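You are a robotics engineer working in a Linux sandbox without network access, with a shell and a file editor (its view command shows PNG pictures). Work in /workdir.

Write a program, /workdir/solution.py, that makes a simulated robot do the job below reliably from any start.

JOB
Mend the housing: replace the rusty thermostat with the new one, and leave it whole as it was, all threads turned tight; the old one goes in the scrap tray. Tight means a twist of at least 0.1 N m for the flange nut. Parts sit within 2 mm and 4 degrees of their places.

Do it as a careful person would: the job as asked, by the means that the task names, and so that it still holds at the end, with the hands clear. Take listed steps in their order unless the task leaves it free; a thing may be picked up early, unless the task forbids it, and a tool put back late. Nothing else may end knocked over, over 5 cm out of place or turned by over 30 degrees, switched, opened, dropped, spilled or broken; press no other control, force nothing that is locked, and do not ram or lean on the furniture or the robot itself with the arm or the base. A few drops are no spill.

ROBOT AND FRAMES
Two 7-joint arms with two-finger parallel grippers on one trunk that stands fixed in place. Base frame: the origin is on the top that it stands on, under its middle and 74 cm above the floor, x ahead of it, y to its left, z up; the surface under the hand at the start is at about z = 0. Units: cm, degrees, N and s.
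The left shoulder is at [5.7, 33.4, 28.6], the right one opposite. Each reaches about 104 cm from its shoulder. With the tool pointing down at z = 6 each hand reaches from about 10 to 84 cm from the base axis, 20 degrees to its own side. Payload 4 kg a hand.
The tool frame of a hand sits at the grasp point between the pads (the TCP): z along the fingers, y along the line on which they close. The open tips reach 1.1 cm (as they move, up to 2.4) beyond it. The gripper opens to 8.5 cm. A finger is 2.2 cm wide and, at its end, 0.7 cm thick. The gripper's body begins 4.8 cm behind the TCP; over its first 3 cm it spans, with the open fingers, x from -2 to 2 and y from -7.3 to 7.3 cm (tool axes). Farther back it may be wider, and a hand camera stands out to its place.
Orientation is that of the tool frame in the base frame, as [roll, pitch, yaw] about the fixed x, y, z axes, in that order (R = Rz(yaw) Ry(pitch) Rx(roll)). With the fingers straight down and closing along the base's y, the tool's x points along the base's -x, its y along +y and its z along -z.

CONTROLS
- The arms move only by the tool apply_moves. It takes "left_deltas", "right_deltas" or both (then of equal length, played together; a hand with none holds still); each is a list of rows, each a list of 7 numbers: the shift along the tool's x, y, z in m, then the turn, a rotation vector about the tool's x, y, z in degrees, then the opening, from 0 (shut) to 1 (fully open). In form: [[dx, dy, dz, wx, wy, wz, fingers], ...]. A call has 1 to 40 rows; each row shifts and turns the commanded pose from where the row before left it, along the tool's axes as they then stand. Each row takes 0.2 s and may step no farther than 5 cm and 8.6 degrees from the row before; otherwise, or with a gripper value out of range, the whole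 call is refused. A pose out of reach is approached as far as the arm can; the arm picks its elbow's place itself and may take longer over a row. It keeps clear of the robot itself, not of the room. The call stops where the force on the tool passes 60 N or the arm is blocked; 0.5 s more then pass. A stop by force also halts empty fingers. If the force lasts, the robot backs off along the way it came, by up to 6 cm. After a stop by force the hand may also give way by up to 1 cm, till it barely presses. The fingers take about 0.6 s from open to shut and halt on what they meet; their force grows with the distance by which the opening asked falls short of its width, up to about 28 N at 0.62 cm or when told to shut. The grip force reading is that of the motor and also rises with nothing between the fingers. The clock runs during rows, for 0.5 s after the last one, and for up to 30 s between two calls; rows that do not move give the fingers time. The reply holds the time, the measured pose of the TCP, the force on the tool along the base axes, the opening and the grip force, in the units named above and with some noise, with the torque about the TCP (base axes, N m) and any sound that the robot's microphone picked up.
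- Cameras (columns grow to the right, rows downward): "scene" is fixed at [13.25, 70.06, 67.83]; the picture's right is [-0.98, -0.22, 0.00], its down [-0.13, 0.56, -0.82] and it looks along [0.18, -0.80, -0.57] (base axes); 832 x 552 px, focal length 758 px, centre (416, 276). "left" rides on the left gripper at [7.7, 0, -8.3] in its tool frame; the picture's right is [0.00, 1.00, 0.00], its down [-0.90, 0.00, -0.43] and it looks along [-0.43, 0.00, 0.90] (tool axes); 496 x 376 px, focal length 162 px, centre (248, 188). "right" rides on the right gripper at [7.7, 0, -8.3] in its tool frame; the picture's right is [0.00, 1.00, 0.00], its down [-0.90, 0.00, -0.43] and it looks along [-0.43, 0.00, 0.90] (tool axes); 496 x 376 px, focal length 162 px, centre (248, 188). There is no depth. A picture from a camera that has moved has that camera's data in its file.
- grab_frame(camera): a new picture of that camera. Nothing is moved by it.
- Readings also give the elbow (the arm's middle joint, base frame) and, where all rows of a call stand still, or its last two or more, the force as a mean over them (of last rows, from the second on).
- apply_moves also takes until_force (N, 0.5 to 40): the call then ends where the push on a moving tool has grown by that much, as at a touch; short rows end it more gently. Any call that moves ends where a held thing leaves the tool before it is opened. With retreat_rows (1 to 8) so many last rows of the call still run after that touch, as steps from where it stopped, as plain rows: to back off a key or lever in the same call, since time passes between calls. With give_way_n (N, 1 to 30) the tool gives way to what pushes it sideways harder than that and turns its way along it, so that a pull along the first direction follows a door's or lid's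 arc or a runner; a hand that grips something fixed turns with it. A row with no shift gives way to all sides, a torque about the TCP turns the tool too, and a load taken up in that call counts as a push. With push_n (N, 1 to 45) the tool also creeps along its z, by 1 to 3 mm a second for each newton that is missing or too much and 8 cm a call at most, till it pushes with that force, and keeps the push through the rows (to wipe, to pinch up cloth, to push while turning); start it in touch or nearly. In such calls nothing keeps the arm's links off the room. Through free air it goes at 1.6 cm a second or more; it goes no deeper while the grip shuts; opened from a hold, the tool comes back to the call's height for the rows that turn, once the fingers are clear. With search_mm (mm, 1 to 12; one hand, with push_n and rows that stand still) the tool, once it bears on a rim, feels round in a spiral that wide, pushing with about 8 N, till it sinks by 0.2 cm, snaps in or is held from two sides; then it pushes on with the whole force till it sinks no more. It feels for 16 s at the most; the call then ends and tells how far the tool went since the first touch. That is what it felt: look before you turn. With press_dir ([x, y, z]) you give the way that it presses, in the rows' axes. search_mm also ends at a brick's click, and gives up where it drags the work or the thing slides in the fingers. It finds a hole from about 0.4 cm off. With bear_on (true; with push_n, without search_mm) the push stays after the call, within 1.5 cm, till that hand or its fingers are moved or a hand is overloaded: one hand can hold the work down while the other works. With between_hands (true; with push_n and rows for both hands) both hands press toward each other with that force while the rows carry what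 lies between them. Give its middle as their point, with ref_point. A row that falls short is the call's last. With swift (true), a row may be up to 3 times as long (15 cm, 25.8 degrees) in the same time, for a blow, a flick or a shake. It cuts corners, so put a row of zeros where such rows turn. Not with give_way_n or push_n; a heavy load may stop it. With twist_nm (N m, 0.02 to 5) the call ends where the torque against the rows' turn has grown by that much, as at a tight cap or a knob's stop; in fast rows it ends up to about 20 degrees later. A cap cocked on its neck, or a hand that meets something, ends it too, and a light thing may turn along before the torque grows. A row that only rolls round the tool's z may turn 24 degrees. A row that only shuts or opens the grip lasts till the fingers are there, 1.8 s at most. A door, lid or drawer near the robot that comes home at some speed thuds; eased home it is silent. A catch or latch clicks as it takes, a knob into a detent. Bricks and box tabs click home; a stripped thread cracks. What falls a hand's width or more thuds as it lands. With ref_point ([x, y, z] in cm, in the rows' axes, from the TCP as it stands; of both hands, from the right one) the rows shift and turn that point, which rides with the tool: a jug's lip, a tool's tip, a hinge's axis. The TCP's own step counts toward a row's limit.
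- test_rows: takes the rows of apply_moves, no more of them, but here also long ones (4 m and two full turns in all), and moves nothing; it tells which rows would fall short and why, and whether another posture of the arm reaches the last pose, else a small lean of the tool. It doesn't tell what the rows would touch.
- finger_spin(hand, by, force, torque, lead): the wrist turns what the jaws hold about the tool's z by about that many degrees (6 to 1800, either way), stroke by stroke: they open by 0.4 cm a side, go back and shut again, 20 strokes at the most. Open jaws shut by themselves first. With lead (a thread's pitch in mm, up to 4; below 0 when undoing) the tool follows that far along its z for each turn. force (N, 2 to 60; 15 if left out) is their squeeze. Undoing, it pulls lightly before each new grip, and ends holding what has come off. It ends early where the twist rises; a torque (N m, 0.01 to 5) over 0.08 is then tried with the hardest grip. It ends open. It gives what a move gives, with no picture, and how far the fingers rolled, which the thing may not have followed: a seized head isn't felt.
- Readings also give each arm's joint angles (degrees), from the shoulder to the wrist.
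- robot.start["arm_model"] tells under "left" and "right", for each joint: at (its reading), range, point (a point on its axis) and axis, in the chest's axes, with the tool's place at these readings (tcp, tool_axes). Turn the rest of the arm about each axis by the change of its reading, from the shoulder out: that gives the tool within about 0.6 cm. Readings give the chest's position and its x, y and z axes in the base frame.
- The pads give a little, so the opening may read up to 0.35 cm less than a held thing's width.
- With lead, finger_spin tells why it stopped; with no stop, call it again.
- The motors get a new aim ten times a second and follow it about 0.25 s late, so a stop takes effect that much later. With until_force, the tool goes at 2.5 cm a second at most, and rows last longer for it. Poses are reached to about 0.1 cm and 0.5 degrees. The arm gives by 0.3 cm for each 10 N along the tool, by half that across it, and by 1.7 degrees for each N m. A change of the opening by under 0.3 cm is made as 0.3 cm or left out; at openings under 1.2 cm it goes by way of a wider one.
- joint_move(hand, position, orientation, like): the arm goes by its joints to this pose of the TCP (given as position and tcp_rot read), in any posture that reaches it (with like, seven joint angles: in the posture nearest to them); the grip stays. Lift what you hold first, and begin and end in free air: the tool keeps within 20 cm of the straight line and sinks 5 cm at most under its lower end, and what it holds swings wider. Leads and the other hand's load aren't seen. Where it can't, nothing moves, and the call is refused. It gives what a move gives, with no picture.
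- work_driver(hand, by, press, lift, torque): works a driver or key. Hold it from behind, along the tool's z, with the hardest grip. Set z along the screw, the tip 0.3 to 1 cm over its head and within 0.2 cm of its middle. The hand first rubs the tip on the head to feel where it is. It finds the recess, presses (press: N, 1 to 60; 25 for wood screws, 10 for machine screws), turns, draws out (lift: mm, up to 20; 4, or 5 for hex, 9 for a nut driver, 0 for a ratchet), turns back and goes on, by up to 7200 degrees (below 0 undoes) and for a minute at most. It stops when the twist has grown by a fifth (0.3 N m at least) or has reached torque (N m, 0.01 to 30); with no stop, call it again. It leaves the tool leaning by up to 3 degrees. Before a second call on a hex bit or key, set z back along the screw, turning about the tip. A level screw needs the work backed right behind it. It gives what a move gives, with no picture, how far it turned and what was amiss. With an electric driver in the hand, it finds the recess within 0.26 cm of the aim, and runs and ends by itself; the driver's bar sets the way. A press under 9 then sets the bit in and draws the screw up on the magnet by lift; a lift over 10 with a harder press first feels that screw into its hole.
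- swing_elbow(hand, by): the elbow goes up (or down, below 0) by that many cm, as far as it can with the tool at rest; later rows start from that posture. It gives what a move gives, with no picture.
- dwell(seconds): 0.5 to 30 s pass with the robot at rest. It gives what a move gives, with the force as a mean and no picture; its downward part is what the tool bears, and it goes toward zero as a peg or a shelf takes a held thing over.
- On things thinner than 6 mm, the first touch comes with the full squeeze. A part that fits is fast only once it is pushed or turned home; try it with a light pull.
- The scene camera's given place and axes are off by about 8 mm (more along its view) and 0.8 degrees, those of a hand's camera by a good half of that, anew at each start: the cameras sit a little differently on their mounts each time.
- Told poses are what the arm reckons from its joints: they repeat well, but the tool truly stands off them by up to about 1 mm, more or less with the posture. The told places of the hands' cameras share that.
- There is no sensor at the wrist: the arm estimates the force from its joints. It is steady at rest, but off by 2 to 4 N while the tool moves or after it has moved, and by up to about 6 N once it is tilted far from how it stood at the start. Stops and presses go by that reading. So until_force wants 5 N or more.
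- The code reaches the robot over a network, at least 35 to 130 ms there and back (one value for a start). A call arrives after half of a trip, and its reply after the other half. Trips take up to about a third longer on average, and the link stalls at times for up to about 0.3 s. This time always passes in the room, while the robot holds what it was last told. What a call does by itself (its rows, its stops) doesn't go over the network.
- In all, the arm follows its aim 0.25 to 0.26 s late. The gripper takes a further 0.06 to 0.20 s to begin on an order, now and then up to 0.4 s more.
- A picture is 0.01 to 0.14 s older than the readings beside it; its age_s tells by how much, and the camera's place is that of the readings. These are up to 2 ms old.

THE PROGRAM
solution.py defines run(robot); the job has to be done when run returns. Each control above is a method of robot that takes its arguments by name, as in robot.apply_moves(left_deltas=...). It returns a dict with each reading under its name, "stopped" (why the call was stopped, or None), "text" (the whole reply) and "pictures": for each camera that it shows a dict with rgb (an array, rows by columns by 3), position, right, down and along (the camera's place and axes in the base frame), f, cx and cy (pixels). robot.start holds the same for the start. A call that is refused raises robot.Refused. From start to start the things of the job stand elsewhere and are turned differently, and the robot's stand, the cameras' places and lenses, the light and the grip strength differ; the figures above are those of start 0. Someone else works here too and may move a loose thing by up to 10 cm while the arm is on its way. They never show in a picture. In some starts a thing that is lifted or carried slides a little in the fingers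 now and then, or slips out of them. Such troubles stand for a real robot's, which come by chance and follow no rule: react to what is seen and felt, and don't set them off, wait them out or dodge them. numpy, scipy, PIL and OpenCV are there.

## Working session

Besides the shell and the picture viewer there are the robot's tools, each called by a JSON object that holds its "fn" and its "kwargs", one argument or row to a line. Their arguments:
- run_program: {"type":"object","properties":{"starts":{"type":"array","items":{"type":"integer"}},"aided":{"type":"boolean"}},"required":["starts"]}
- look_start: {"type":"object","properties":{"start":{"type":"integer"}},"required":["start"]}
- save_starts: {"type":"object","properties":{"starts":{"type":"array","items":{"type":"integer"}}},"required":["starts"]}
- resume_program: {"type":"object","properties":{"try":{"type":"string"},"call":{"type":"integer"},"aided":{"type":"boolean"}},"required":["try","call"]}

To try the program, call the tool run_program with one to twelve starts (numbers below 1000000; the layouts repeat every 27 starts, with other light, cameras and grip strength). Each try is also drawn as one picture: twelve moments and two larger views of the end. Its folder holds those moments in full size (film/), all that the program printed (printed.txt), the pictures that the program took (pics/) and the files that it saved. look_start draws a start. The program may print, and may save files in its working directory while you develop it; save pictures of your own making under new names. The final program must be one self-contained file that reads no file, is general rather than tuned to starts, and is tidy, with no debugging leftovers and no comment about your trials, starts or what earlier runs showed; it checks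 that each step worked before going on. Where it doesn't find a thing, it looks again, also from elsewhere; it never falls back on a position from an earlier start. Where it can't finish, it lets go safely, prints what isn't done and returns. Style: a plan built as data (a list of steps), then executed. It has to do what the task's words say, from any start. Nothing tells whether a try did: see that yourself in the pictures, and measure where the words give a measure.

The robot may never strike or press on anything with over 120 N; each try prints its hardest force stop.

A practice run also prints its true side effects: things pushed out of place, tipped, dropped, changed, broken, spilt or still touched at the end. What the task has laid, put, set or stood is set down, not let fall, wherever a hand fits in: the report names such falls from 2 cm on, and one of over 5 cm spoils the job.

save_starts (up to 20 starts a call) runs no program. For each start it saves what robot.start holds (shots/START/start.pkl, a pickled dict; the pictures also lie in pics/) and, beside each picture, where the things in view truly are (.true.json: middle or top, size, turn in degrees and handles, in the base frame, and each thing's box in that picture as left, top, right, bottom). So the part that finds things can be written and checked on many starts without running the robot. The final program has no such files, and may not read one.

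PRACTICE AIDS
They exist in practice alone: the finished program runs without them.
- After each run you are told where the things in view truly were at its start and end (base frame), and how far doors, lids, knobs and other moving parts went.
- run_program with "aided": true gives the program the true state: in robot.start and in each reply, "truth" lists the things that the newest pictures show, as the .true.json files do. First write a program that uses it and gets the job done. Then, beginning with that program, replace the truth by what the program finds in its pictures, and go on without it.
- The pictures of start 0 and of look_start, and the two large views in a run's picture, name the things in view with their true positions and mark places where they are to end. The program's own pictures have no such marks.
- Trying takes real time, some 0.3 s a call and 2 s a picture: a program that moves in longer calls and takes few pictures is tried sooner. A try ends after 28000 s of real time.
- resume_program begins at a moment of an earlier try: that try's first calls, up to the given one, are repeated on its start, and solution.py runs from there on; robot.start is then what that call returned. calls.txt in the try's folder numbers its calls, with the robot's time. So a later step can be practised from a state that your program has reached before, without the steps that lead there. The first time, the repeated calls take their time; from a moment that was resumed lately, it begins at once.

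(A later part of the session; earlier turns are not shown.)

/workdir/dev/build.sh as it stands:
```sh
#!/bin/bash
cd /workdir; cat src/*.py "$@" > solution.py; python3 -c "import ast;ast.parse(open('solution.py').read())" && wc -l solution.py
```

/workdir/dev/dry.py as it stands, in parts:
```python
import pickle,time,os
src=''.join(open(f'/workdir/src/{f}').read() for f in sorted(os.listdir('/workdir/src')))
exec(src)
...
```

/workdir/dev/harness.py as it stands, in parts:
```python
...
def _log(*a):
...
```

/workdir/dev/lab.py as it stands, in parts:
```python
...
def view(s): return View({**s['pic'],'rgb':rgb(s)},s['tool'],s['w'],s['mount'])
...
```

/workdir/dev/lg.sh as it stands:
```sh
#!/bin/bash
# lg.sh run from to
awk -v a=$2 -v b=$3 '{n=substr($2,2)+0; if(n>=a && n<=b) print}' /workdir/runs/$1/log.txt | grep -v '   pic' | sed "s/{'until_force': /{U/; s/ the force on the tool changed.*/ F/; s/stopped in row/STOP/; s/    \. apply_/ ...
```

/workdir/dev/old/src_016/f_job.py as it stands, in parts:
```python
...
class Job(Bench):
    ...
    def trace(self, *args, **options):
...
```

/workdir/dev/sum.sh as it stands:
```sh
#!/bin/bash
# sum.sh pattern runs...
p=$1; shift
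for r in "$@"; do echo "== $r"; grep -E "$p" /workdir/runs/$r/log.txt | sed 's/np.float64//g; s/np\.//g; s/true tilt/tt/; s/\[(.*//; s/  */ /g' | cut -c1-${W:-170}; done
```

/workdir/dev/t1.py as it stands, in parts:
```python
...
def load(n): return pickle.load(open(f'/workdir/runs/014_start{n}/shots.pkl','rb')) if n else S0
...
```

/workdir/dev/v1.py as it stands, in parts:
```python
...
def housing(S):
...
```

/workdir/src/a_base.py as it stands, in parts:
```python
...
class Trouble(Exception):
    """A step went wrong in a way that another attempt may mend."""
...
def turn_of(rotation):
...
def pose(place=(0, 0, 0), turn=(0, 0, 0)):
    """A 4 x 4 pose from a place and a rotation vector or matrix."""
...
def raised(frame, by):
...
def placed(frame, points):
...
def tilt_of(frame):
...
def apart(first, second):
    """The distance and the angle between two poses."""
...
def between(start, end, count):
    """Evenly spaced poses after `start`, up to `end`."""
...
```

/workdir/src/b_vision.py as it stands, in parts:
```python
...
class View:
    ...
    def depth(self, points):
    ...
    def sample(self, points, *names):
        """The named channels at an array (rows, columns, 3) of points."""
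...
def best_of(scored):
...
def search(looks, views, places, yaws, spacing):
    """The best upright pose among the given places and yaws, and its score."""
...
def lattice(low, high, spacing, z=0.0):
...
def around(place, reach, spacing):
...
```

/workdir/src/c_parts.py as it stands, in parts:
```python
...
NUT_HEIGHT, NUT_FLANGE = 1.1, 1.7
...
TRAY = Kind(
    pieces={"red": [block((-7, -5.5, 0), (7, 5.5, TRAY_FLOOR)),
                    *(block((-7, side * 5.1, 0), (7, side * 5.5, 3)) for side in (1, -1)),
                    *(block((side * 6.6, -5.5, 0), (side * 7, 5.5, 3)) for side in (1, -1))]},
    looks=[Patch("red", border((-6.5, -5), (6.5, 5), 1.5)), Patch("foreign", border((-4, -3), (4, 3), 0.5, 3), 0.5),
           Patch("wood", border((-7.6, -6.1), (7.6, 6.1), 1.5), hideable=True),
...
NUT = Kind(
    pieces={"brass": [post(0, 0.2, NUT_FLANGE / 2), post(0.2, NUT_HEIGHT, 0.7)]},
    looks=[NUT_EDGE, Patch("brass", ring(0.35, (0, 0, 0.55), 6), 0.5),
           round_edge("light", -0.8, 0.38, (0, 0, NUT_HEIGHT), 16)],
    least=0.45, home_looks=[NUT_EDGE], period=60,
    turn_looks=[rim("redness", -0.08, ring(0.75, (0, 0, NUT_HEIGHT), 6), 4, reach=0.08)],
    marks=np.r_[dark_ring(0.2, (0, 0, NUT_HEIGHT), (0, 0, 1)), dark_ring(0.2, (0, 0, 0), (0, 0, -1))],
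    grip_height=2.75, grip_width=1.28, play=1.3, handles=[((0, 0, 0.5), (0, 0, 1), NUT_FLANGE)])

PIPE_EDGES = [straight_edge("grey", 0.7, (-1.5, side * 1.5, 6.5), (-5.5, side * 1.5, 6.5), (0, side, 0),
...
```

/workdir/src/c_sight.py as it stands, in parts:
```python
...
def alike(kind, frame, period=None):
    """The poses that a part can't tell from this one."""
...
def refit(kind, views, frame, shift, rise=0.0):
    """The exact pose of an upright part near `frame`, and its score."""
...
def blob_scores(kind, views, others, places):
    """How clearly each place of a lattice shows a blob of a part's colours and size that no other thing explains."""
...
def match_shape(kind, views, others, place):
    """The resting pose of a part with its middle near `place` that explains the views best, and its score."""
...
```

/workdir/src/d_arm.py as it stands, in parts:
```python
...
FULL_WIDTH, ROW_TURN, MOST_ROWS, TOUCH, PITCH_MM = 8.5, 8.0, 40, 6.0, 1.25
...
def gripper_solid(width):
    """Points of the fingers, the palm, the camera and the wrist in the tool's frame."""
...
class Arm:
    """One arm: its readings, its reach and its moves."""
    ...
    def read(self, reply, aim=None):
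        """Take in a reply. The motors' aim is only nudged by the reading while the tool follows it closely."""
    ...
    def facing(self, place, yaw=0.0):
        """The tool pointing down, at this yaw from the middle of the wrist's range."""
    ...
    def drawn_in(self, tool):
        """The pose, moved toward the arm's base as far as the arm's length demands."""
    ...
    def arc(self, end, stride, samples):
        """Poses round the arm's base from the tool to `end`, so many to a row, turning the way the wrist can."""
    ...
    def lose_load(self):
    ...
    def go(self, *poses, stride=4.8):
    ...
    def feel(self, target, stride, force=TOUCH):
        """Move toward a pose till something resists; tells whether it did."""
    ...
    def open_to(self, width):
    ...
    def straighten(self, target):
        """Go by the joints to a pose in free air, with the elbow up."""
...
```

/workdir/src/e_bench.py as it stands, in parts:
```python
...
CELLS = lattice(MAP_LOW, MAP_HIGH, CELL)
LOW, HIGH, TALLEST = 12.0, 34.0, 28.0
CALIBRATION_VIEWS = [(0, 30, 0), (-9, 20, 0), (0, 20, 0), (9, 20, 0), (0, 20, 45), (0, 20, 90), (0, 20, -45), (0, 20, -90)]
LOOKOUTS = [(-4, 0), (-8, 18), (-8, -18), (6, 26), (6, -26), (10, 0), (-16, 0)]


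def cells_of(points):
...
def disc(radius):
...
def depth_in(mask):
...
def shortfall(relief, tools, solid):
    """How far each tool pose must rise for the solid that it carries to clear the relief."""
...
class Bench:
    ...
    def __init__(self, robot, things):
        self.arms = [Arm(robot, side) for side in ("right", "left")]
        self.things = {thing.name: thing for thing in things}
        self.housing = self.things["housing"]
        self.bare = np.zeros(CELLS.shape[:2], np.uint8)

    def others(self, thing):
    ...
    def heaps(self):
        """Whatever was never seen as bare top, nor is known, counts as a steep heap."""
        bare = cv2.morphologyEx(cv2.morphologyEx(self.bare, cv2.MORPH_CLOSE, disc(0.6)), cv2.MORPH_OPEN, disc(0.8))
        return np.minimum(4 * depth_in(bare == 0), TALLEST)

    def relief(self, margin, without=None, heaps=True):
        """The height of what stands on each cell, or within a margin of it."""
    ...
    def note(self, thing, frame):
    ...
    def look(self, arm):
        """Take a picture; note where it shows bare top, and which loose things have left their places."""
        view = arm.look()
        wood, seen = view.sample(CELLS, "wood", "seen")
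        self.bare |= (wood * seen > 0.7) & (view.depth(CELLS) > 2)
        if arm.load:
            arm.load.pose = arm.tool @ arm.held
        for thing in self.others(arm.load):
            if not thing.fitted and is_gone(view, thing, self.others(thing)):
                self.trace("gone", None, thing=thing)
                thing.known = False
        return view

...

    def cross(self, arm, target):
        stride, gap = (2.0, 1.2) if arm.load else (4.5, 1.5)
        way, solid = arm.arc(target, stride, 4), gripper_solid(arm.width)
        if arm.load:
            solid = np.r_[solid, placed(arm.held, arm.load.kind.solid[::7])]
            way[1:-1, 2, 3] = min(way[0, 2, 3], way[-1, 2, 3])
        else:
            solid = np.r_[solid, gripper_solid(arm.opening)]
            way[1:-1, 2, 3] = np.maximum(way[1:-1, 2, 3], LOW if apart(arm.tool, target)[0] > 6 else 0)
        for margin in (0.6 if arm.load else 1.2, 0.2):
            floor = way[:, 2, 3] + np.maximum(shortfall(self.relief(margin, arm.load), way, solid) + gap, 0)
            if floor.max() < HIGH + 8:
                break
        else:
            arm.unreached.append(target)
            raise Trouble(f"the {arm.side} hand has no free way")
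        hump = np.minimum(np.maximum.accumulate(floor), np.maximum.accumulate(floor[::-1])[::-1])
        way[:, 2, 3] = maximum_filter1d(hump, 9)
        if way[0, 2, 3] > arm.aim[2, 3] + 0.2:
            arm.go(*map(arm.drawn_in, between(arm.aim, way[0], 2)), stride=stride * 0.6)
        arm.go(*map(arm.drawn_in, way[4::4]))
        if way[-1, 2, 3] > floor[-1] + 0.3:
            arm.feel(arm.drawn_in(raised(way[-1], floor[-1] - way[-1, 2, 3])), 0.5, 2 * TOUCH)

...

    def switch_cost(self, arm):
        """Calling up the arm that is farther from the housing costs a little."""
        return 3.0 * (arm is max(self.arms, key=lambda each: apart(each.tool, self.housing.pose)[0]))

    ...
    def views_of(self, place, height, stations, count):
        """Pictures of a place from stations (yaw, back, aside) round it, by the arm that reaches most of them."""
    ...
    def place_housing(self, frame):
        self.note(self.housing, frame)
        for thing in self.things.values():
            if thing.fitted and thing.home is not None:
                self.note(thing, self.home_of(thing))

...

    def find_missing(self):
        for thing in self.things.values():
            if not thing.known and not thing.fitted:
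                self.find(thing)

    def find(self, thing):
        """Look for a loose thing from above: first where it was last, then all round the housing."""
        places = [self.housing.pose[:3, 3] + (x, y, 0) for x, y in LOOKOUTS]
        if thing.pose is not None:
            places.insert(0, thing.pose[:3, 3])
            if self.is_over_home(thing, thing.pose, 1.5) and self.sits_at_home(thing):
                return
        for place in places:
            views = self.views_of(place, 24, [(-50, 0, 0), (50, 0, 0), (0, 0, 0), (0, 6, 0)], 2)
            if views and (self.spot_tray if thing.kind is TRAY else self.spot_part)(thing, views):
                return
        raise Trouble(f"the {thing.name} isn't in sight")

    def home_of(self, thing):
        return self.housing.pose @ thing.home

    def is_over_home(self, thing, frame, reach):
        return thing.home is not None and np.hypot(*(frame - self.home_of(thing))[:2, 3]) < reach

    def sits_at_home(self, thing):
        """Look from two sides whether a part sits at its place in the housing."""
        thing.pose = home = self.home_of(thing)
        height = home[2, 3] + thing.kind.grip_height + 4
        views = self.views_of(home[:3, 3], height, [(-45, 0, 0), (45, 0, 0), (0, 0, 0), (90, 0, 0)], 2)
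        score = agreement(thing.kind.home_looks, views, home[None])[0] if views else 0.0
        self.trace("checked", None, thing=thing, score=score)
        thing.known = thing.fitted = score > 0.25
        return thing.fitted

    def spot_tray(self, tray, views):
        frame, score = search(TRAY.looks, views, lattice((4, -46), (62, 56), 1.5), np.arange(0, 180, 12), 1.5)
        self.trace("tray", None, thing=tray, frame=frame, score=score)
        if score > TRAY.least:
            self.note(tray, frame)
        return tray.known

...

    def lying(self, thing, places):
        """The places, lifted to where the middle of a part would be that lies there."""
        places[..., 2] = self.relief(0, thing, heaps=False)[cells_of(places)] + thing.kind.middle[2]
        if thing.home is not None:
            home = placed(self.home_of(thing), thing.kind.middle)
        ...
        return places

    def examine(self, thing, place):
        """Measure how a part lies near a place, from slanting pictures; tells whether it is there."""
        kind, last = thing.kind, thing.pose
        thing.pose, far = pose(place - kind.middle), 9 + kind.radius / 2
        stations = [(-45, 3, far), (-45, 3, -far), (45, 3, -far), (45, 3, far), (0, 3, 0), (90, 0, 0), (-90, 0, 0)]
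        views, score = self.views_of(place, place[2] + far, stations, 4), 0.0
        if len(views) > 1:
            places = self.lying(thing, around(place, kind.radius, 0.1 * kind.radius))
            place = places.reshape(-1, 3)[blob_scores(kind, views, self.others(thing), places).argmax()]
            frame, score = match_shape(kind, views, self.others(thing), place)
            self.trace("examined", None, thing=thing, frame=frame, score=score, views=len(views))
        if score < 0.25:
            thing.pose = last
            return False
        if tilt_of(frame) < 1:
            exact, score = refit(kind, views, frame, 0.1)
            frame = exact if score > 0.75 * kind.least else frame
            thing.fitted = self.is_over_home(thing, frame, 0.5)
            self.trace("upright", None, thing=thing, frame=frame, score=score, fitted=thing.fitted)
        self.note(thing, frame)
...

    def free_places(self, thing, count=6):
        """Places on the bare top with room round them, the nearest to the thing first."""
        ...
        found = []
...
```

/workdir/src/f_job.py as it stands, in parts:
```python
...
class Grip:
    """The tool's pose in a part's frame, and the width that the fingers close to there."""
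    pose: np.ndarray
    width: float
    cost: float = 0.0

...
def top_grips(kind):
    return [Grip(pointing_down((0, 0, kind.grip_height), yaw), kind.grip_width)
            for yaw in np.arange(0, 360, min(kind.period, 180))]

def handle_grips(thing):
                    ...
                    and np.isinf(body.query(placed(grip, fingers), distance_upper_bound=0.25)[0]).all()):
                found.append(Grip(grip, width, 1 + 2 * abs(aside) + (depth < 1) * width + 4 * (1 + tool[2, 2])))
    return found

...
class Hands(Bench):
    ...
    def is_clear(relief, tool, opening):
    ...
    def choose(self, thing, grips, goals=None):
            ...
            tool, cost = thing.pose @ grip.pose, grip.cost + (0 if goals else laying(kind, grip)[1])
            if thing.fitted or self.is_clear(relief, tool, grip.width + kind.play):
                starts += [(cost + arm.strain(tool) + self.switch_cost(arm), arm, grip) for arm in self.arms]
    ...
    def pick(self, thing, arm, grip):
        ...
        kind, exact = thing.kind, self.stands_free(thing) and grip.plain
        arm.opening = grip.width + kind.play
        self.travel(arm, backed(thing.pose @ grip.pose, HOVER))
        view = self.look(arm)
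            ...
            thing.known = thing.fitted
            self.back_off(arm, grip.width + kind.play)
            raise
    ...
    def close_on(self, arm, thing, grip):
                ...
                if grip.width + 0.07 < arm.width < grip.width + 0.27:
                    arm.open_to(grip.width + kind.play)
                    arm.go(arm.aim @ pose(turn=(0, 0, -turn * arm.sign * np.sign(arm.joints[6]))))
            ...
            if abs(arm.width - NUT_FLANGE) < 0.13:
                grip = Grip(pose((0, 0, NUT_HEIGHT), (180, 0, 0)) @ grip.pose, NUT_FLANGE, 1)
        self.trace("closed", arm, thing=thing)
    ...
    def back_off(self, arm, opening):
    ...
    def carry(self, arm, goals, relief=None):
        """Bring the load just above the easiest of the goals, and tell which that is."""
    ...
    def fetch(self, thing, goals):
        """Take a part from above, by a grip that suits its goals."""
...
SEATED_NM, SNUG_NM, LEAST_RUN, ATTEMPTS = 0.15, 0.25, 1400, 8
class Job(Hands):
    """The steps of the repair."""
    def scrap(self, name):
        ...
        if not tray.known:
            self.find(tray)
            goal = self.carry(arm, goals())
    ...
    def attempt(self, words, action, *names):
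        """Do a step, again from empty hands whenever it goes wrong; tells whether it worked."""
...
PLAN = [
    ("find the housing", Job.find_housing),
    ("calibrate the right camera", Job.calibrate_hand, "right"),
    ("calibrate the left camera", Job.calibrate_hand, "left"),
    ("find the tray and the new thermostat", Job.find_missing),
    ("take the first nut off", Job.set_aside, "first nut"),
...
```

View /tmp/a.png

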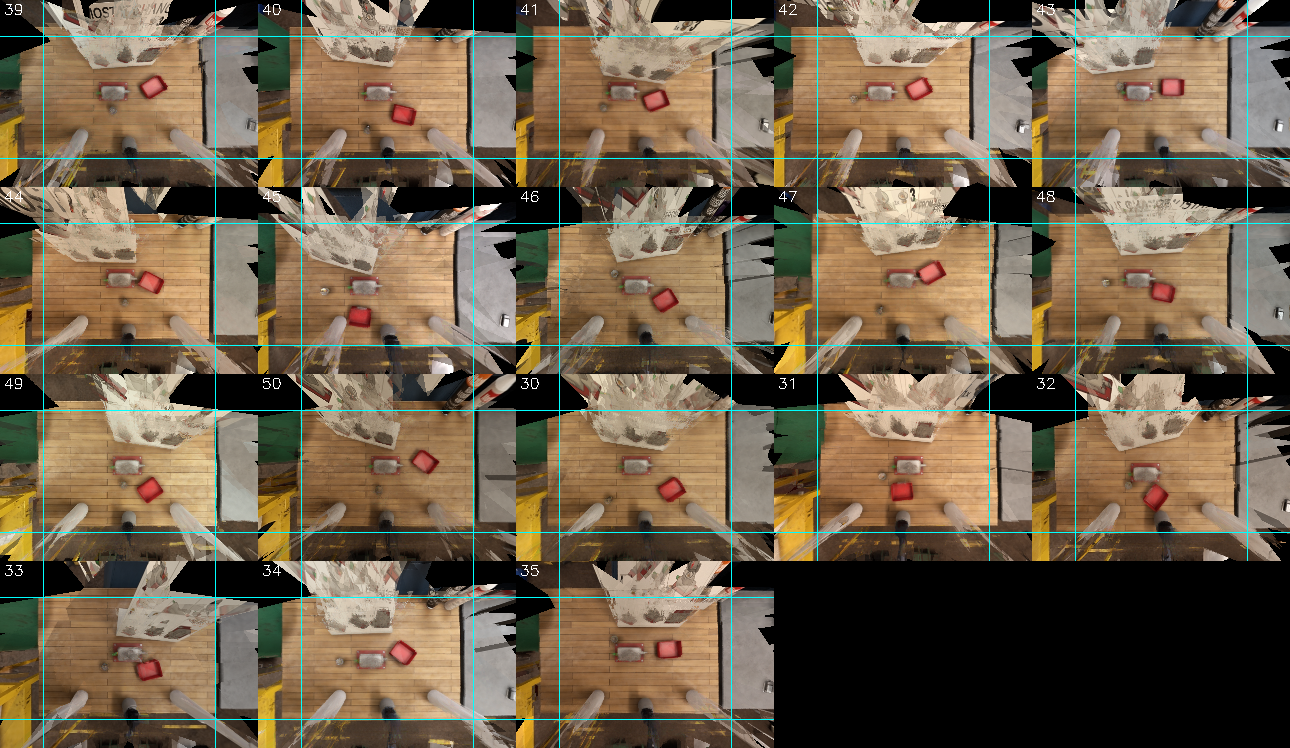

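```bash
cd /workdir && W=135 dev/sum.sh 'DROPPED|TROUBLE|EXAMINED|GONE|CHECKED' 021_start30 021_start32 021_start35 | sed 's/ est \[/ [/; s/{.views.: /v/'; W=135 dev/sum.sh 'DROPPED|EXAMINED|BLOB' 021_start33 021_start34| head -24; dev/lg.sh 021_start30 60 80 130 | grep -B6 TROUBLE | tail -12
```

```text
== 021_start30
 105.1 #62 TROUBLE the right hand has no free way 
 108.3 #64 TROUBLE the right hand has no free way 
 108.3 #64 TROUBLE the right hand has no free way 
 110.9 #66 TROUBLE the right hand didn't arrive: out of reach 
 110.9 #66 TROUBLE the right hand has no free way 
 110.9 #66 EXAMINED new thermostat [13.75 24.09 0. ] -15 tilt 0 ERR [-0.05 -0.01 0. ] 57.7 tt 0 score 0.88 v2}
 110.9 #66 TROUBLE the right hand has no free way 
 352.8 #78 TROUBLE the first nut slipped out 
 377.2 #96 EXAMINED first nut [32.29 21.72 0. ] 32 tilt 0 ERR [-0.11 0.02 0. ] -29.2 tt 0 score 0.98 v4}
 585.1 #107 DROPPED second nut [32.91 2.45 15.46]
 585.1 #107 TROUBLE the second nut slipped out 
 616.1 #126 EXAMINED second nut [22.29 1.57 0.84] -46 tilt 103 ERR [-0.1 -0.02 -0.08] -0.6 tt 103 score 0.72 v4}
 644.1 #142 GONE second nut [21.93 2.39 0.73] 131 tilt 60 ERR [ 0.03 -0.71 0.73] 6.9 tt 0 
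 673.3 #161 EXAMINED second nut [21.81 3.06 0. ] -94 tilt 0 ERR [-0.09 -0.04 0. ] 22.2 tt 0 score 0.93 v4}
 720.0 #187 DROPPED rusty thermostat [31.12 -5.1 5.18]
 720.0 #187 TROUBLE the rusty thermostat slipped out 
 738.8 #201 EXAMINED rusty thermostat [ 33.34 -16.13 1.38] 72 tilt 70 ERR [-0.22 -0.04 -0.23] -24.4 tt 66 score 0.40 v4}
 785.8 #230 EXAMINED rusty thermostat [ 34.73 -13.86 0. ] -101 tilt 0 ERR [-0.17 0.04 0. ] 82.3 tt 0 score 0.69 v4}
 871.2 #275 CHECKED new thermostat [35.93 5.98 4.7 ] 90 tilt 0 ERR [0.03 0.08 0. ] 0.0 tt 0 score 0.93 
 922.8 #303 CHECKED outlet [35.93 5.98 7.5 ] 0 tilt 0 ERR [-0.07 -0.12 0. ] 0.0 tt 0 score 0.59 
 949.6 #315 DROPPED first nut [34.13 17.38 6.74]
 949.6 #315 TROUBLE the first nut slipped out 
 973.2 #333 EXAMINED first nut [33.09 19.93 0. ] -151 tilt 0 ERR [-0.11 0.03 0. ] 26.1 tt 0 score 1.02 v4}
 1218.0 #367 CHECKED first nut [35.93 10.78 9.9 ] 0 tilt 0 ERR [-0.07 -0.02 0. ] 20.0 tt 0 score 0.54 
 1232.2 #375 DROPPED second nut [26.71 1.72 12.25]
 1232.2 #375 TROUBLE the second nut slipped out 
 1269.2 #398 EXAMINED second nut [23.86 3.25 0. ] -85 tilt 0 ERR [-0.04 -0.05 0. ] -17.9 tt 0 score 0.92 v4}
 1494.5 #428 CHECKED second nut [35.93 1.18 9.9 ] 0 tilt 0 ERR [-0.07 -0.02 0. ] -26.0 tt 0 score 0.57 
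== 021_start32
 103.1 #64 TROUBLE the right hand has no free way 
 111.3 #71 EXAMINED new thermostat [23.58 21.59 0. ] 21 tilt 0 ERR [ 0.08 -0.01 0. ] -44.3 tt 0 score 0.92 v4}
 337.1 #81 DROPPED first nut [40.64 13.32 1.34]
 337.1 #81 TROUBLE the first nut slipped out 
 359.0 #98 EXAMINED first nut [39.7 13.59 0. ] -154 tilt 0 ERR [ 0. -0.01 0. ] -15.8 tt 0 score 0.96 v4}
 401.1 #130 EXAMINED first nut [43.02 15.95 0. ] -11 tilt 0 ERR [ 0.02 -0.05 0. ] -9.9 tt 0 score 0.80 v4}
 604.5 #140 DROPPED second nut [35.05 6.62 9.71]
 604.5 #140 TROUBLE the second nut slipped out 
 626.9 #155 EXAMINED second nut [35.27 5.99 4.45] -34 tilt 0 ERR [ 0.07 -0.01 0.05] 21.1 tt 0 score 0.75 v4}
 673.5 #187 EXAMINED second nut [44.03 10.01 0. ] -11 tilt 0 ERR [0.03 0.01 0. ] -12.4 tt 0 score 0.82 v4}
 728.6 #226 DROPPED new thermostat [23.02 26.92 1.2 ]
 728.6 #226 TROUBLE the new thermostat slipped out 
 739.3 #234 TROUBLE the right hand has no free way 
 746.1 #240 EXAMINED new thermostat [22.85 23.49 0. ] -110 tilt 0 ERR [ 0.05 -0.01 0. ] 7.4 tt 0 score 0.91 v4}
 774.5 #260 CHECKED new thermostat [31.03 10.97 4.7 ] 90 tilt 0 ERR [ 0.03 -0.03 0. ] -0.0 tt 0 score 0.97 
 803.7 #279 CHECKED outlet [31.03 10.97 7.5 ] -0 tilt 0 ERR [ 0.03 -0.13 0. ] -0.0 tt 0 score 0.56 
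 817.5 #288 DROPPED first nut [36.88 16.27 7.49]
 817.5 #288 TROUBLE the first nut slipped out 
 841.4 #305 EXAMINED first nut [39.93 16.03 0. ] -111 tilt 0 ERR [ 0.03 -0.07 0. ] 10.5 tt 0 score 0.88 v4}
 1071.5 #333 CHECKED first nut [31.03 15.77 9.9 ] -0 tilt 0 ERR [ 0.03 -0.03 0. ] 24.0 tt 0 score 0.65 
 1083.4 #341 DROPPED second nut [38.55 8.81 8.18]
 1083.4 #341 TROUBLE the second nut slipped out 
 1108.0 #360 EXAMINED second nut [42.27 9.6 0. ] 90 tilt 0 ERR [0.07 0. 0. ] -29.5 tt 0 score 0.76 v4}
 1332.8 #387 CHECKED second nut [31.02 6.17 9.9 ] -0 tilt 0 ERR [ 0.02 -0.03 0. ] 11.0 tt 0 score 0.62 
== 021_start35
 105.9 #68 EXAMINED new thermostat [45.57 20.53 0. ] 121 tilt 0 ERR [-0.13 -0.07 0. ] 88.1 tt 0 score 1.02 v4}
 318.8 #79 DROPPED first nut [36.88 17.62 11.57]
 318.8 #79 TROUBLE the first nut slipped out 
 356.4 #99 EXAMINED first nut [34.73 26.3 0. ] 129 tilt 0 ERR [-0.07 -0.1 0. ] 29.3 tt 0 score 0.96 v4}
 612.2 #142 DROPPED rusty thermostat [39.58 -9.89 4.19]
 612.2 #142 TROUBLE the rusty thermostat slipped out 
 634.5 #158 EXAMINED rusty thermostat [40.05 -5.38 0. ] -121 tilt 0 ERR [-0.05 -0.28 0. ] -14.5 tt 0 score 1.00 v4}
 718.9 #222 CHECKED new thermostat [35.95 10.93 4.7 ] 90 tilt 0 ERR [-0.05 0.03 0. ] -0.1 tt 0 score 0.95 
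 746.8 #241 CHECKED outlet [35.95 10.93 7.5 ] -0 tilt 0 ERR [-0.05 -0.17 0. ] -0.1 tt 0 score 0.52 
 982.9 #270 CHECKED first nut [35.96 15.73 9.9 ] -0 tilt 0 ERR [-0.04 -0.07 0. ] -8.1 tt 0 score 0.51 
 1001.2 #279 DROPPED second nut [34.66 6.62 11.92]
 1001.2 #279 TROUBLE the second nut slipped out 
 1008.8 #284 CHECKED second nut [35.94 6.13 9.9 ] -0 tilt 0 ERR [-0.06 -9.67 0. ] -8.1 tt 0 score 0.00 
 1025.6 #296 TROUBLE the right hand has no free way 
 1036.1 #304 EXAMINED second nut [15.55 12.1 0.95] 53 tilt 106 ERR [-0.01 -0.11 0. ] -3.2 tt 103 score 0.84 v4}
 1055.7 #319 GONE second nut [17.54 11.93 0.73] -118 tilt 60 ERR [ 0.74 -0.07 0.73] -14.2 tt 0 
 1077.2 #331 TROUBLE the right hand has no free way 
 1087.6 #339 EXAMINED second nut [16.75 11.96 0. ] 148 tilt 0 ERR [-0.05 -0.04 0. ] 12.2 tt 0 score 1.03 v4}
 1314.6 #367 CHECKED second nut [35.94 6.13 9.9 ] -0 tilt 0 ERR [-0.06 -0.07 0. ] 6.9 tt 0 score 0.60 
== 021_start33
 96.6 #58 BLOB new thermostat est [26.86 16.89 1.98] -0 tilt 0 ERR [-0.74 0.19 1.98] 65.0 tt 0 score 0.69 
 118.7 #71 EXAMINED new thermostat est [27.62 16.57 0. ] -70 tilt 0 ERR [ 0.02 -0.13 0. ] -4.6 tt 0 score 0.89 {'views': 4}
 328.3 #81 DROPPED first nut [38.64 13.18 4.24]
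 335.6 #86 BLOB first nut est [38.44 12.74 0.47] -0 tilt 0 ERR [-0.06 0.04 0.47] -19.0 tt 0 score 0.63 
 352.3 #99 EXAMINED first nut est [38.44 12.6 0. ] 132 tilt 0 ERR [-0.06 -0.1 0. ] -7.1 tt 0 score 1.05 {'views': 4}
 361.4 #104 BLOB first nut est [38.44 12.74 0.47] -0 tilt 0 ERR [-0.06 0.04 0.47] -19.0 tt 0 score 0.66 
 378.4 #117 EXAMINED first nut est [38.46 12.6 0. ] 98 tilt 0 ERR [-0.04 -0.1 0. ] 19.4 tt 0 score 1.07 {'views': 4}
 387.4 #122 BLOB first nut est [38.44 12.74 0.47] -0 tilt 0 ERR [-0.06 0.04 0.47] -19.0 tt 0 score 0.70 
 404.4 #135 EXAMINED first nut est [38.45 12.58 0. ] -89 tilt 0 ERR [-0.05 -0.12 0. ] 11.6 tt 0 score 1.07 {'views': 4}
 413.6 #140 BLOB first nut est [38.44 12.74 0.47] -0 tilt 0 ERR [-0.06 0.04 0.47] -19.0 tt 0 score 0.68 
 432.1 #153 EXAMINED first nut est [38.44 12.61 0. ] 22 tilt 0 ERR [-0.06 -0.09 0. ] 3.4 tt 0 score 1.05 {'views': 4}
 441.0 #158 BLOB first nut est [38.44 12.74 0.47] -0 tilt 0 ERR [-0.06 0.04 0.47] -19.0 tt 0 score 0.67 
 457.6 #171 EXAMINED first nut est [38.45 12.62 0. ] -100 tilt 0 ERR [-0.05 -0.08 0. ] 0.8 tt 0 score 1.07 {'views': 4}
 466.5 #176 BLOB first nut est [38.44 12.74 0.47] -0 tilt 0 ERR [-0.06 0.04 0.47] -19.0 tt 0 score 0.67 
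 483.4 #189 EXAMINED first nut est [38.45 12.61 0. ] -6 tilt 0 ERR [-0.05 -0.09 0. ] -25.4 tt 0 score 1.07 {'views': 4}
 492.6 #194 BLOB first nut est [38.44 12.45 0.47] -0 tilt 0 ERR [-0.06 -0.25 0.47] -19.0 tt 0 score 0.58 
 509.3 #206 EXAMINED first nut est [38.43 12.6 0. ] 102 tilt 0 ERR [-0.07 -0.1 0. ] 23.4 tt 0 score 1.07 {'views': 4}
== 021_start34
 94.1 #57 BLOB new thermostat est [29.4 32.13 1.98] -0 tilt 0 ERR [-1. 0.93 1.98] -29.0 tt 0 score 0.63 
 116.8 #69 EXAMINED new thermostat est [30.31 31.18 0. ] -30 tilt 0 ERR [-0.09 -0.02 0. ] -59.5 tt 0 score 1.01 {'views': 4}
 330.4 #79 DROPPED first nut [21.26 16.28 8.9 ]
 337.3 #84 BLOB first nut est [22.09 16.24 0.47] -0 tilt 0 ERR [-0.11 -0.06 0.47] -23.0 tt 0 score 0.50 
 357.4 #97 EXAMINED first nut est [22.14 16.33 0. ] -97 tilt 0 ERR [-0.06 0.03 0. ] 0.3 tt 0 score 0.65 {'views': 4}
 110.9 #66 EXAMINED new thermostat est [13.75 24.09 0. ] -15 tilt 0 ERR [-0.05 -0.01 0. ] 57.7 true tilt 0 score 0.88 {'views': 2}
 110.9 #66 UPRIGHT new thermostat est [13.77 24. 0. ] -71 tilt 0 ERR [-0.03 -0.1 0. ] 1.7 true tilt 0 score 0.68 {'fitted': np.Fal
 110.9 #66 CHOSE first nut est [35.93 10.78 9.9 ] 0 tilt 0 ERR [-0.07 -0.02 0. ] 0.0 true tilt 0 {'starts': 12, 'cost': np.float64
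 110.9 #66 TROUBLE the right hand has no free way 
--
 344.1 #76 . finger r 0 {'by': -1800, 'lead': np.float64(-1.25), 'force': 25} [36. 10.73 13.94] [ 179. 1. -111.] w 1.28 F [ 2.4 1.
 344.1 #76 MOVED flange nut 
 344.1 #76 SPUN r first nut est [35.93 10.78 9.9 ] 0 tilt 0 ERR [-0.07 -0.02 -1.3 ] -9.0 true tilt 2 inhand [-0.02 -0.01 2.74] w 1
 345.2 #77 r 2 {} [36.01 10.74 14.64] [ 179. 1. -111.] w 1.28 F [ 2.6 0.4 -1.7] Tz 0.18 j [-59 161] 
 352.8 #78 r 36 {} [32.05 22.65 3.97] [-180. 0. -22.] w 0.0 F [ 2.1 -1.5 -0.2] Tz 0.1 j [ 11 -80] STOP 36 (right hand): the held t
 352.8 #78 SLIDE first nut [-0.01 -0.01 2.74] 2 -> [0.7 0.76 3.96] 0 at [32.4 21.7 0. ] w 0.0
 352.8 #78 TROUBLE the first nut slipped out 
```

```bash
cd /workdir && cat > dev/ed.py <<'EOF'
def sub(f,a,b):
    s=open(f).read(); assert s.count(a)==1,(f,a,s.count(a))
    open(f,'w').write(s.replace(a,b))
def span(f,start,end,b):
    s=open(f).read(); assert s.count(start)==1,(f,start,s.count(start))
    i=s.index(start); j=s.index(end,i+1) if end else len(s)
    open(f,'w').write(s[:i]+b+s[j:])
A,V,P,S,R,B,J=('/workdir/src/'+n+'.py' for n in 'a_base b_vision c_parts c_sight d_arm e_bench f_job'.split())
EOF
python3 - <<'EOF'
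exec(open('/workdir/dev/ed.py').read())
sub(B,'''LOW, HIGH, TALLEST = 12.0, 34.0, 28.0
''','''LOW, HIGH, TALLEST = 12.0, 34.0, 28.0
SIDE_ROOM = 62.0  # how far to either side of the housing any part of a hand may go
''')
sub(B,'''LOOKOUTS = [(-4, 0), (-8, 18), (-8, -18), (6, 26), (6, -26), (10, 0), (-16, 0)]''',
'''LOOKOUTS = [(-4, 0), (-8, 18), (-8, -18), (6, 26), (6, -26), (10, 0), (-16, 0)]
FAINT_MATCH, CLEAR_MATCH = 0.25, 0.45''')
sub(B,'''        self.bare = np.zeros(CELLS.shape[:2], np.uint8)
''','''        self.bare, self.middle = np.zeros(CELLS.shape[:2], np.uint8), 0.0
''')
sub(B,'''        """Whatever was never seen as bare top, nor is known, counts as a steep heap."""
        bare = cv2.morphologyEx(cv2.morphologyEx(self.bare, cv2.MORPH_CLOSE, disc(0.6)), cv2.MORPH_OPEN, disc(0.8))
        return np.minimum(4 * depth_in(bare == 0), TALLEST)
''','''        """Whatever was never seen as bare top, nor is known, counts as a steep heap; walls stand far to the sides."""
        bare = cv2.morphologyEx(cv2.morphologyEx(self.bare, cv2.MORPH_CLOSE, disc(0.6)), cv2.MORPH_OPEN, disc(0.8))
        heights = np.minimum(4 * depth_in(bare == 0), TALLEST)
        heights[abs(CELLS[..., 1] - self.middle) > SIDE_ROOM] = 200
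        return heights
''')
sub(B,'''        wood, seen = view.sample(CELLS, "wood", "seen")
        self.bare |= (wood * seen > 0.7) & (view.depth(CELLS) > 2)
''','''        wood, black, seen = view.sample(CELLS, "wood", "black", "seen")
        self.bare |= (wood * seen > 0.7) & (black == 0) & (view.depth(CELLS) > 2)
''')
span(B,'    def cross(self','    def switch_cost','''    def way_to(self, arm, target, stride):
        """The poses of a hump over everything between the tool and the target, and the lowest clear height at each."""
        way, solid = arm.arc(target, stride, 4), gripper_solid(arm.width)
        if arm.load:
            solid = np.r_[solid, placed(arm.held, arm.load.kind.solid[::7])]
            way[1:-1, 2, 3] = min(way[0, 2, 3], way[-1, 2, 3])
        else:
            solid = np.r_[solid, gripper_solid(arm.opening)]
            way[1:-1, 2, 3] = np.maximum(way[1:-1, 2, 3], LOW if apart(arm.tool, target)[0] > 6 else 0)
        for margin in (0.6 if arm.load else 1.2, 0.2):
            floor = way[:, 2, 3] + np.maximum(shortfall(self.relief(margin, arm.load), way, solid) + 1.3, 0)
            if floor.max() < CEILING:
                break
        hump = np.minimum(np.maximum.accumulate(floor), np.maximum.accumulate(floor[::-1])[::-1])
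        way[:, 2, 3] = maximum_filter1d(hump, 9)
        return way, floor

    def cross(self, arm, target, detour=True):
        """Go the direct way; where that is shut, go by the open space over the housing and turn the hand there."""
        stride = 2.0 if arm.load else 4.5
        way, floor = self.way_to(arm, target, stride)
        if floor.max() > CEILING:
            if floor[-1] > CEILING or not detour or not self.housing.known:
                arm.unreached.append(target)
                raise Trouble(f"the {arm.side} hand has no free way")
            for end in (arm.aim, target):
                self.cross(arm, pose(self.housing.pose[:3, 3] + (-4, 0, 24), end[:3, :3]), detour=False)
            return self.cross(arm, target, detour=False)
        if way[0, 2, 3] > arm.aim[2, 3] + 0.2:
            arm.go(*map(arm.drawn_in, between(arm.aim, way[0], 2)), stride=stride * 0.6)
        arm.go(*map(arm.drawn_in, way[4::4]))
        if way[-1, 2, 3] > floor[-1] + 0.3:
            arm.feel(arm.drawn_in(raised(way[-1], floor[-1] - way[-1, 2, 3])), 0.5, 2 * TOUCH)

    def park(self, arm):
        rest = arm.facing((arm.shoulder[0] + 32, self.middle + arm.sign * (SIDE_ROOM - 12), HIGH))
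        if apart(arm.tool, rest)[0] > 3:
            self.cross(arm, raised(arm.aim, HIGH - arm.aim[2, 3]))
            self.cross(arm, rest)
            if abs(arm.joints[2]) > 25:
                arm.straighten(rest)

''')
sub(B,'LOW, HIGH, TALLEST = 12.0, 34.0, 28.0','LOW, TALLEST, HIGH, CEILING = 12.0, 28.0, 34.0, 42.0')
sub(B,'''        self.note(self.housing, frame)
        for''','''        self.note(self.housing, frame)
        self.middle = frame[1, 3]
        for''')
span(B,'    def find_missing','    def home_of','''    def find_missing(self):
        for thing in self.things.values():
            if not thing.known and not thing.fitted:
                (self.find_tray if thing.kind is TRAY else self.find_part)(thing)

    def lookouts(self, thing):
        """Pairs of pictures from above: first of where a thing was last, then all round the housing."""
        places = [self.housing.pose[:3, 3] + (x, y, 0) for x, y in LOOKOUTS]
        if thing.pose is not None:
            places.insert(0, thing.pose[:3, 3])
        return filter(None, (self.views_of(place, 24, [(-50, 0, 0), (50, 0, 0), (0, 0, 0), (0, 6, 0)], 2)
                             for place in places))

    def top(self, spacing):
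        """A lattice of the places where a loose thing may lie."""
        return lattice((-8, self.middle - SIDE_ROOM + 12), (66, self.middle + SIDE_ROOM - 12), spacing)

    def find_tray(self, tray):
        for views in self.lookouts(tray):
            frame, score = search(TRAY.looks, views, self.top(1.5), np.arange(0, 180, 12), 1.5)
            self.trace("tray", None, thing=tray, frame=frame, score=score)
            if score > TRAY.least:
                return self.note(tray, frame)
        raise Trouble(f"the {tray.name} isn't in sight")

    def find_part(self, thing):
        """Look closely at the likeliest places till one of them clearly holds the part, else take the best match."""
        kind, last, visited, found, score = thing.kind, thing.pose, [], None, FAINT_MATCH
        if last is not None and self.is_over_home(thing, last, 1.5) and self.sits_at_home(thing):
            return
        places = self.lying(thing, self.top(0.3 * kind.radius))
        nearness = 1 if last is None else 1 / (1 + np.linalg.norm(places - last[:3, 3], axis=2) / 30)
        for views in self.lookouts(thing):
            blobs = blob_scores(kind, views, self.others(thing), places) * nearness * (self.heaps()[cells_of(places)] < 12)
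            for _ in range(2):
                for place in visited:
                    blobs[np.linalg.norm(places - place, axis=2) < kind.radius + 2] = 0
                if score < CLEAR_MATCH and blobs.max() > (0.06 if found is None else 0.15):
                    visited.append(places.reshape(-1, 3)[blobs.argmax()])
                    self.trace("blob", None, thing=thing, frame=pose(visited[-1]), score=blobs.max())
                    found, score = best_of([(found, score), self.examine(thing, visited[-1])])
            if score > CLEAR_MATCH:
                break
        if found is None:
            thing.pose = last
            raise Trouble(f"the {thing.name} isn't in sight")
        thing.fitted = tilt_of(found) < 1 and self.is_over_home(thing, found, 0.5)
        self.note(thing, found)

''')
span(B,'    def spot_tray(self','    def lying','')
span(B,'    def examine(self','    def free_places','''    def examine(self, thing, place):
        """How a part would lie near a place, by slanting pictures, and how well that matches them."""
        kind, far = thing.kind, 9 + thing.kind.radius / 2
        thing.pose = pose(place - kind.middle)
        stations = [(-45, 3, far), (-45, 3, -far), (45, 3, -far), (45, 3, far), (0, 3, 0), (90, 0, 0), (-90, 0, 0)]
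        views = self.views_of(place, place[2] + far, stations, 4)
        if len(views) < 2:
            return None, 0.0
        places = self.lying(thing, around(place, kind.radius, 0.1 * kind.radius))
        place = places.reshape(-1, 3)[blob_scores(kind, views, self.others(thing), places).argmax()]
        frame, score = match_shape(kind, views, self.others(thing), place)
        self.trace("examined", None, thing=thing, frame=frame, score=score, views=len(views))
        if tilt_of(frame) < 1:
            exact, sharpness = refit(kind, views, frame, 0.1)
            frame = exact if sharpness > 0.75 * kind.least else frame
        return frame, score

''')
sub(P,'handles=[((0, 0, 0.5), (0, 0, 1), NUT_FLANGE)])','''
    handles=[((0, 0, 0.5), (0, 0, 1), NUT_FLANGE), ((0, 0, 1.05), (0, 0, 1), 1.4)])''')
sub(P,'play=1.3, \n','play=1.3,\n')
sub(J,'''    """The tool's pose in a part's frame, and the width that the fingers close to there."""
    pose: np.ndarray
    width: float
''','''    """The tool's pose in a part's frame, the width that the fingers close to there, and their opening before."""
    pose: np.ndarray
    width: float
    opening: float
''')
sub(J,'yaw), kind.grip_width)\n','yaw), kind.grip_width, kind.grip_width + kind.play)\n')
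sub(J,'''                found.append(Grip(grip, width, 1 + 2 * abs(aside) + (depth < 1) * width + 4 * (1 + tool[2, 2])))
''','''                cost = 1 + 2 * abs(aside) + (depth < 1) * width + 4 * (1 + tool[2, 2])
                found += [Grip(grip, width, width + kind.play, cost), Grip(grip, width, width + 0.7, cost + 4)]
''')
sub(J,'self.is_clear(relief, tool, grip.width + kind.play)','self.is_clear(relief, tool, grip.opening)')
sub(J,'        arm.opening = grip.width + kind.play\n','        arm.opening = grip.opening\n')
sub(J,'self.back_off(arm, grip.width + kind.play)','self.back_off(arm, grip.opening)')
sub(J,'arm.open_to(grip.width + kind.play)','arm.open_to(grip.opening)')
sub(J,'@ grip.pose, NUT_FLANGE, 1)','@ grip.pose, NUT_FLANGE, grip.opening, cost=1)')
sub(J,'self.find(tray)','self.find_tray(tray)')
EOF
cat > dev/x4.py <<'EOF'

# practice: a series of falls and recoveries
_RNG = np.random.default_rng()
_go = Arm.go
def _dropping_go(arm, *poses, stride=4.8):
    if arm.load and len(poses) > 3 and _STATE.get("drop") and arm.grip.plain:
        _STATE["drop"] = False
        k = max(int(len(poses) * _RNG.uniform(0.1, 0.95)), 1)
        steps = [arm.aim]
        for target in poses[:k + 2]:
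            distance, angle = apart(steps[-1], target)
            steps += between(steps[-1], target, int(np.ceil(max(distance / stride, angle / ROW_TURN, 1))))
        steps = steps[:41]
        changes = np.linalg.inv(steps[:-1]) @ steps[1:]
        opening = [0.0] * max(len(changes) - 3, 0) + [(arm.width + 1.5) / 8.5] * min(3, len(changes))
        load, arm.load = arm.load, None
        arm.read(arm.robot.apply_moves(**{f"{arm.side}_deltas": np.c_[changes[:, :3, 3] / 100, turn_of(changes[:, :3, :3]), opening].tolist()}))
        arm.opening, arm.load = arm.width, load
        _log("DROPPED", load.name, (arm.tool @ arm.held)[:3, 3])
        arm.lose_load()
    _go(arm, *poses, stride=stride)
Arm.go = _dropping_go

def _series(job, name, count):
    thing = job.things[name]
    for _ in range(count):
        home = job.home_of(thing)
        goals = alike(thing.kind, raised(home, 0.8 if thing.kind is NUT else 0), 30 if thing.kind is NUT else None)
        try:
            arm = job.fetch(thing, lambda: goals)
            _STATE["drop"] = True
            job.carry(arm, goals)
        except Trouble:
            pass
        _STATE["drop"] = False
        began = _STATE["clock"]
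        ok = job.attempt("recover", Job.set_aside, name)
        _log("RESULT", name, ok, round(_STATE["clock"] - began))
        if not ok:
            thing.known, thing.fitted = True, True
            return
_STATE["attempts"] = ATTEMPTS = 4
PLAN[:] = PLAN[:5] + [("x", _series, "first nut", 4)] + PLAN[5:7] + [("x", _series, "outlet", 2), PLAN[7], ("x", _series, "new thermostat", 3)]
EOF
dev/build.sh dev/harness.py dev/x4.py && python3 dev/dry.py | head -8
```

```text
1681 solution.py
    chose {'starts': 12, 'cost': np.float64(4.365458471960362), 'grip': (1.28, np.float64(180.0), np.float64(0.0))}
first nut right 0.14664292335510254 [array([32., 23.,  0.]), array([40., 23.,  0.]), array([23., 11.,  0.]), array([36., 24.,  0.]), array([23.,  7.,  0.]), array([23., 15.,  0.])]
    chose {'starts': 4, 'cost': np.float64(4.802042918063509), 'grip': (3.0, np.float64(180.0), np.float64(0.0))}
outlet right 0.08765077590942383 [array([19.,  6.,  0.]), array([19.,  2.,  0.]), array([19., 10.,  0.]), array([19., -2.,  0.]), array([19., 14.,  0.]), array([20., -7.,  0.])]
    chose {'starts': 4, 'cost': np.float64(4.106595635857855), 'grip': (1.2, np.float64(180.0), np.float64(0.0))}
rusty thermostat right 0.0961151123046875 [array([22.,  6.,  0.]), array([22.,  2.,  0.]), array([22., 10.,  0.]), array([22., -2.,  0.]), array([22., 14.,  0.]), array([18.,  6.,  0.])]
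first nut tilt 99 yaw 0 28 grips 0.0    chose {'starts': 56, 'cost': np.float64(26.521897718594836), 'grip': (1.7, np.float64(169.993686628649), np.float64(21.024944350895264))}
       0.2Exception ignored on flushing sys.stdout:
BrokenPipeError: [Errno 32] Broken pipe
```

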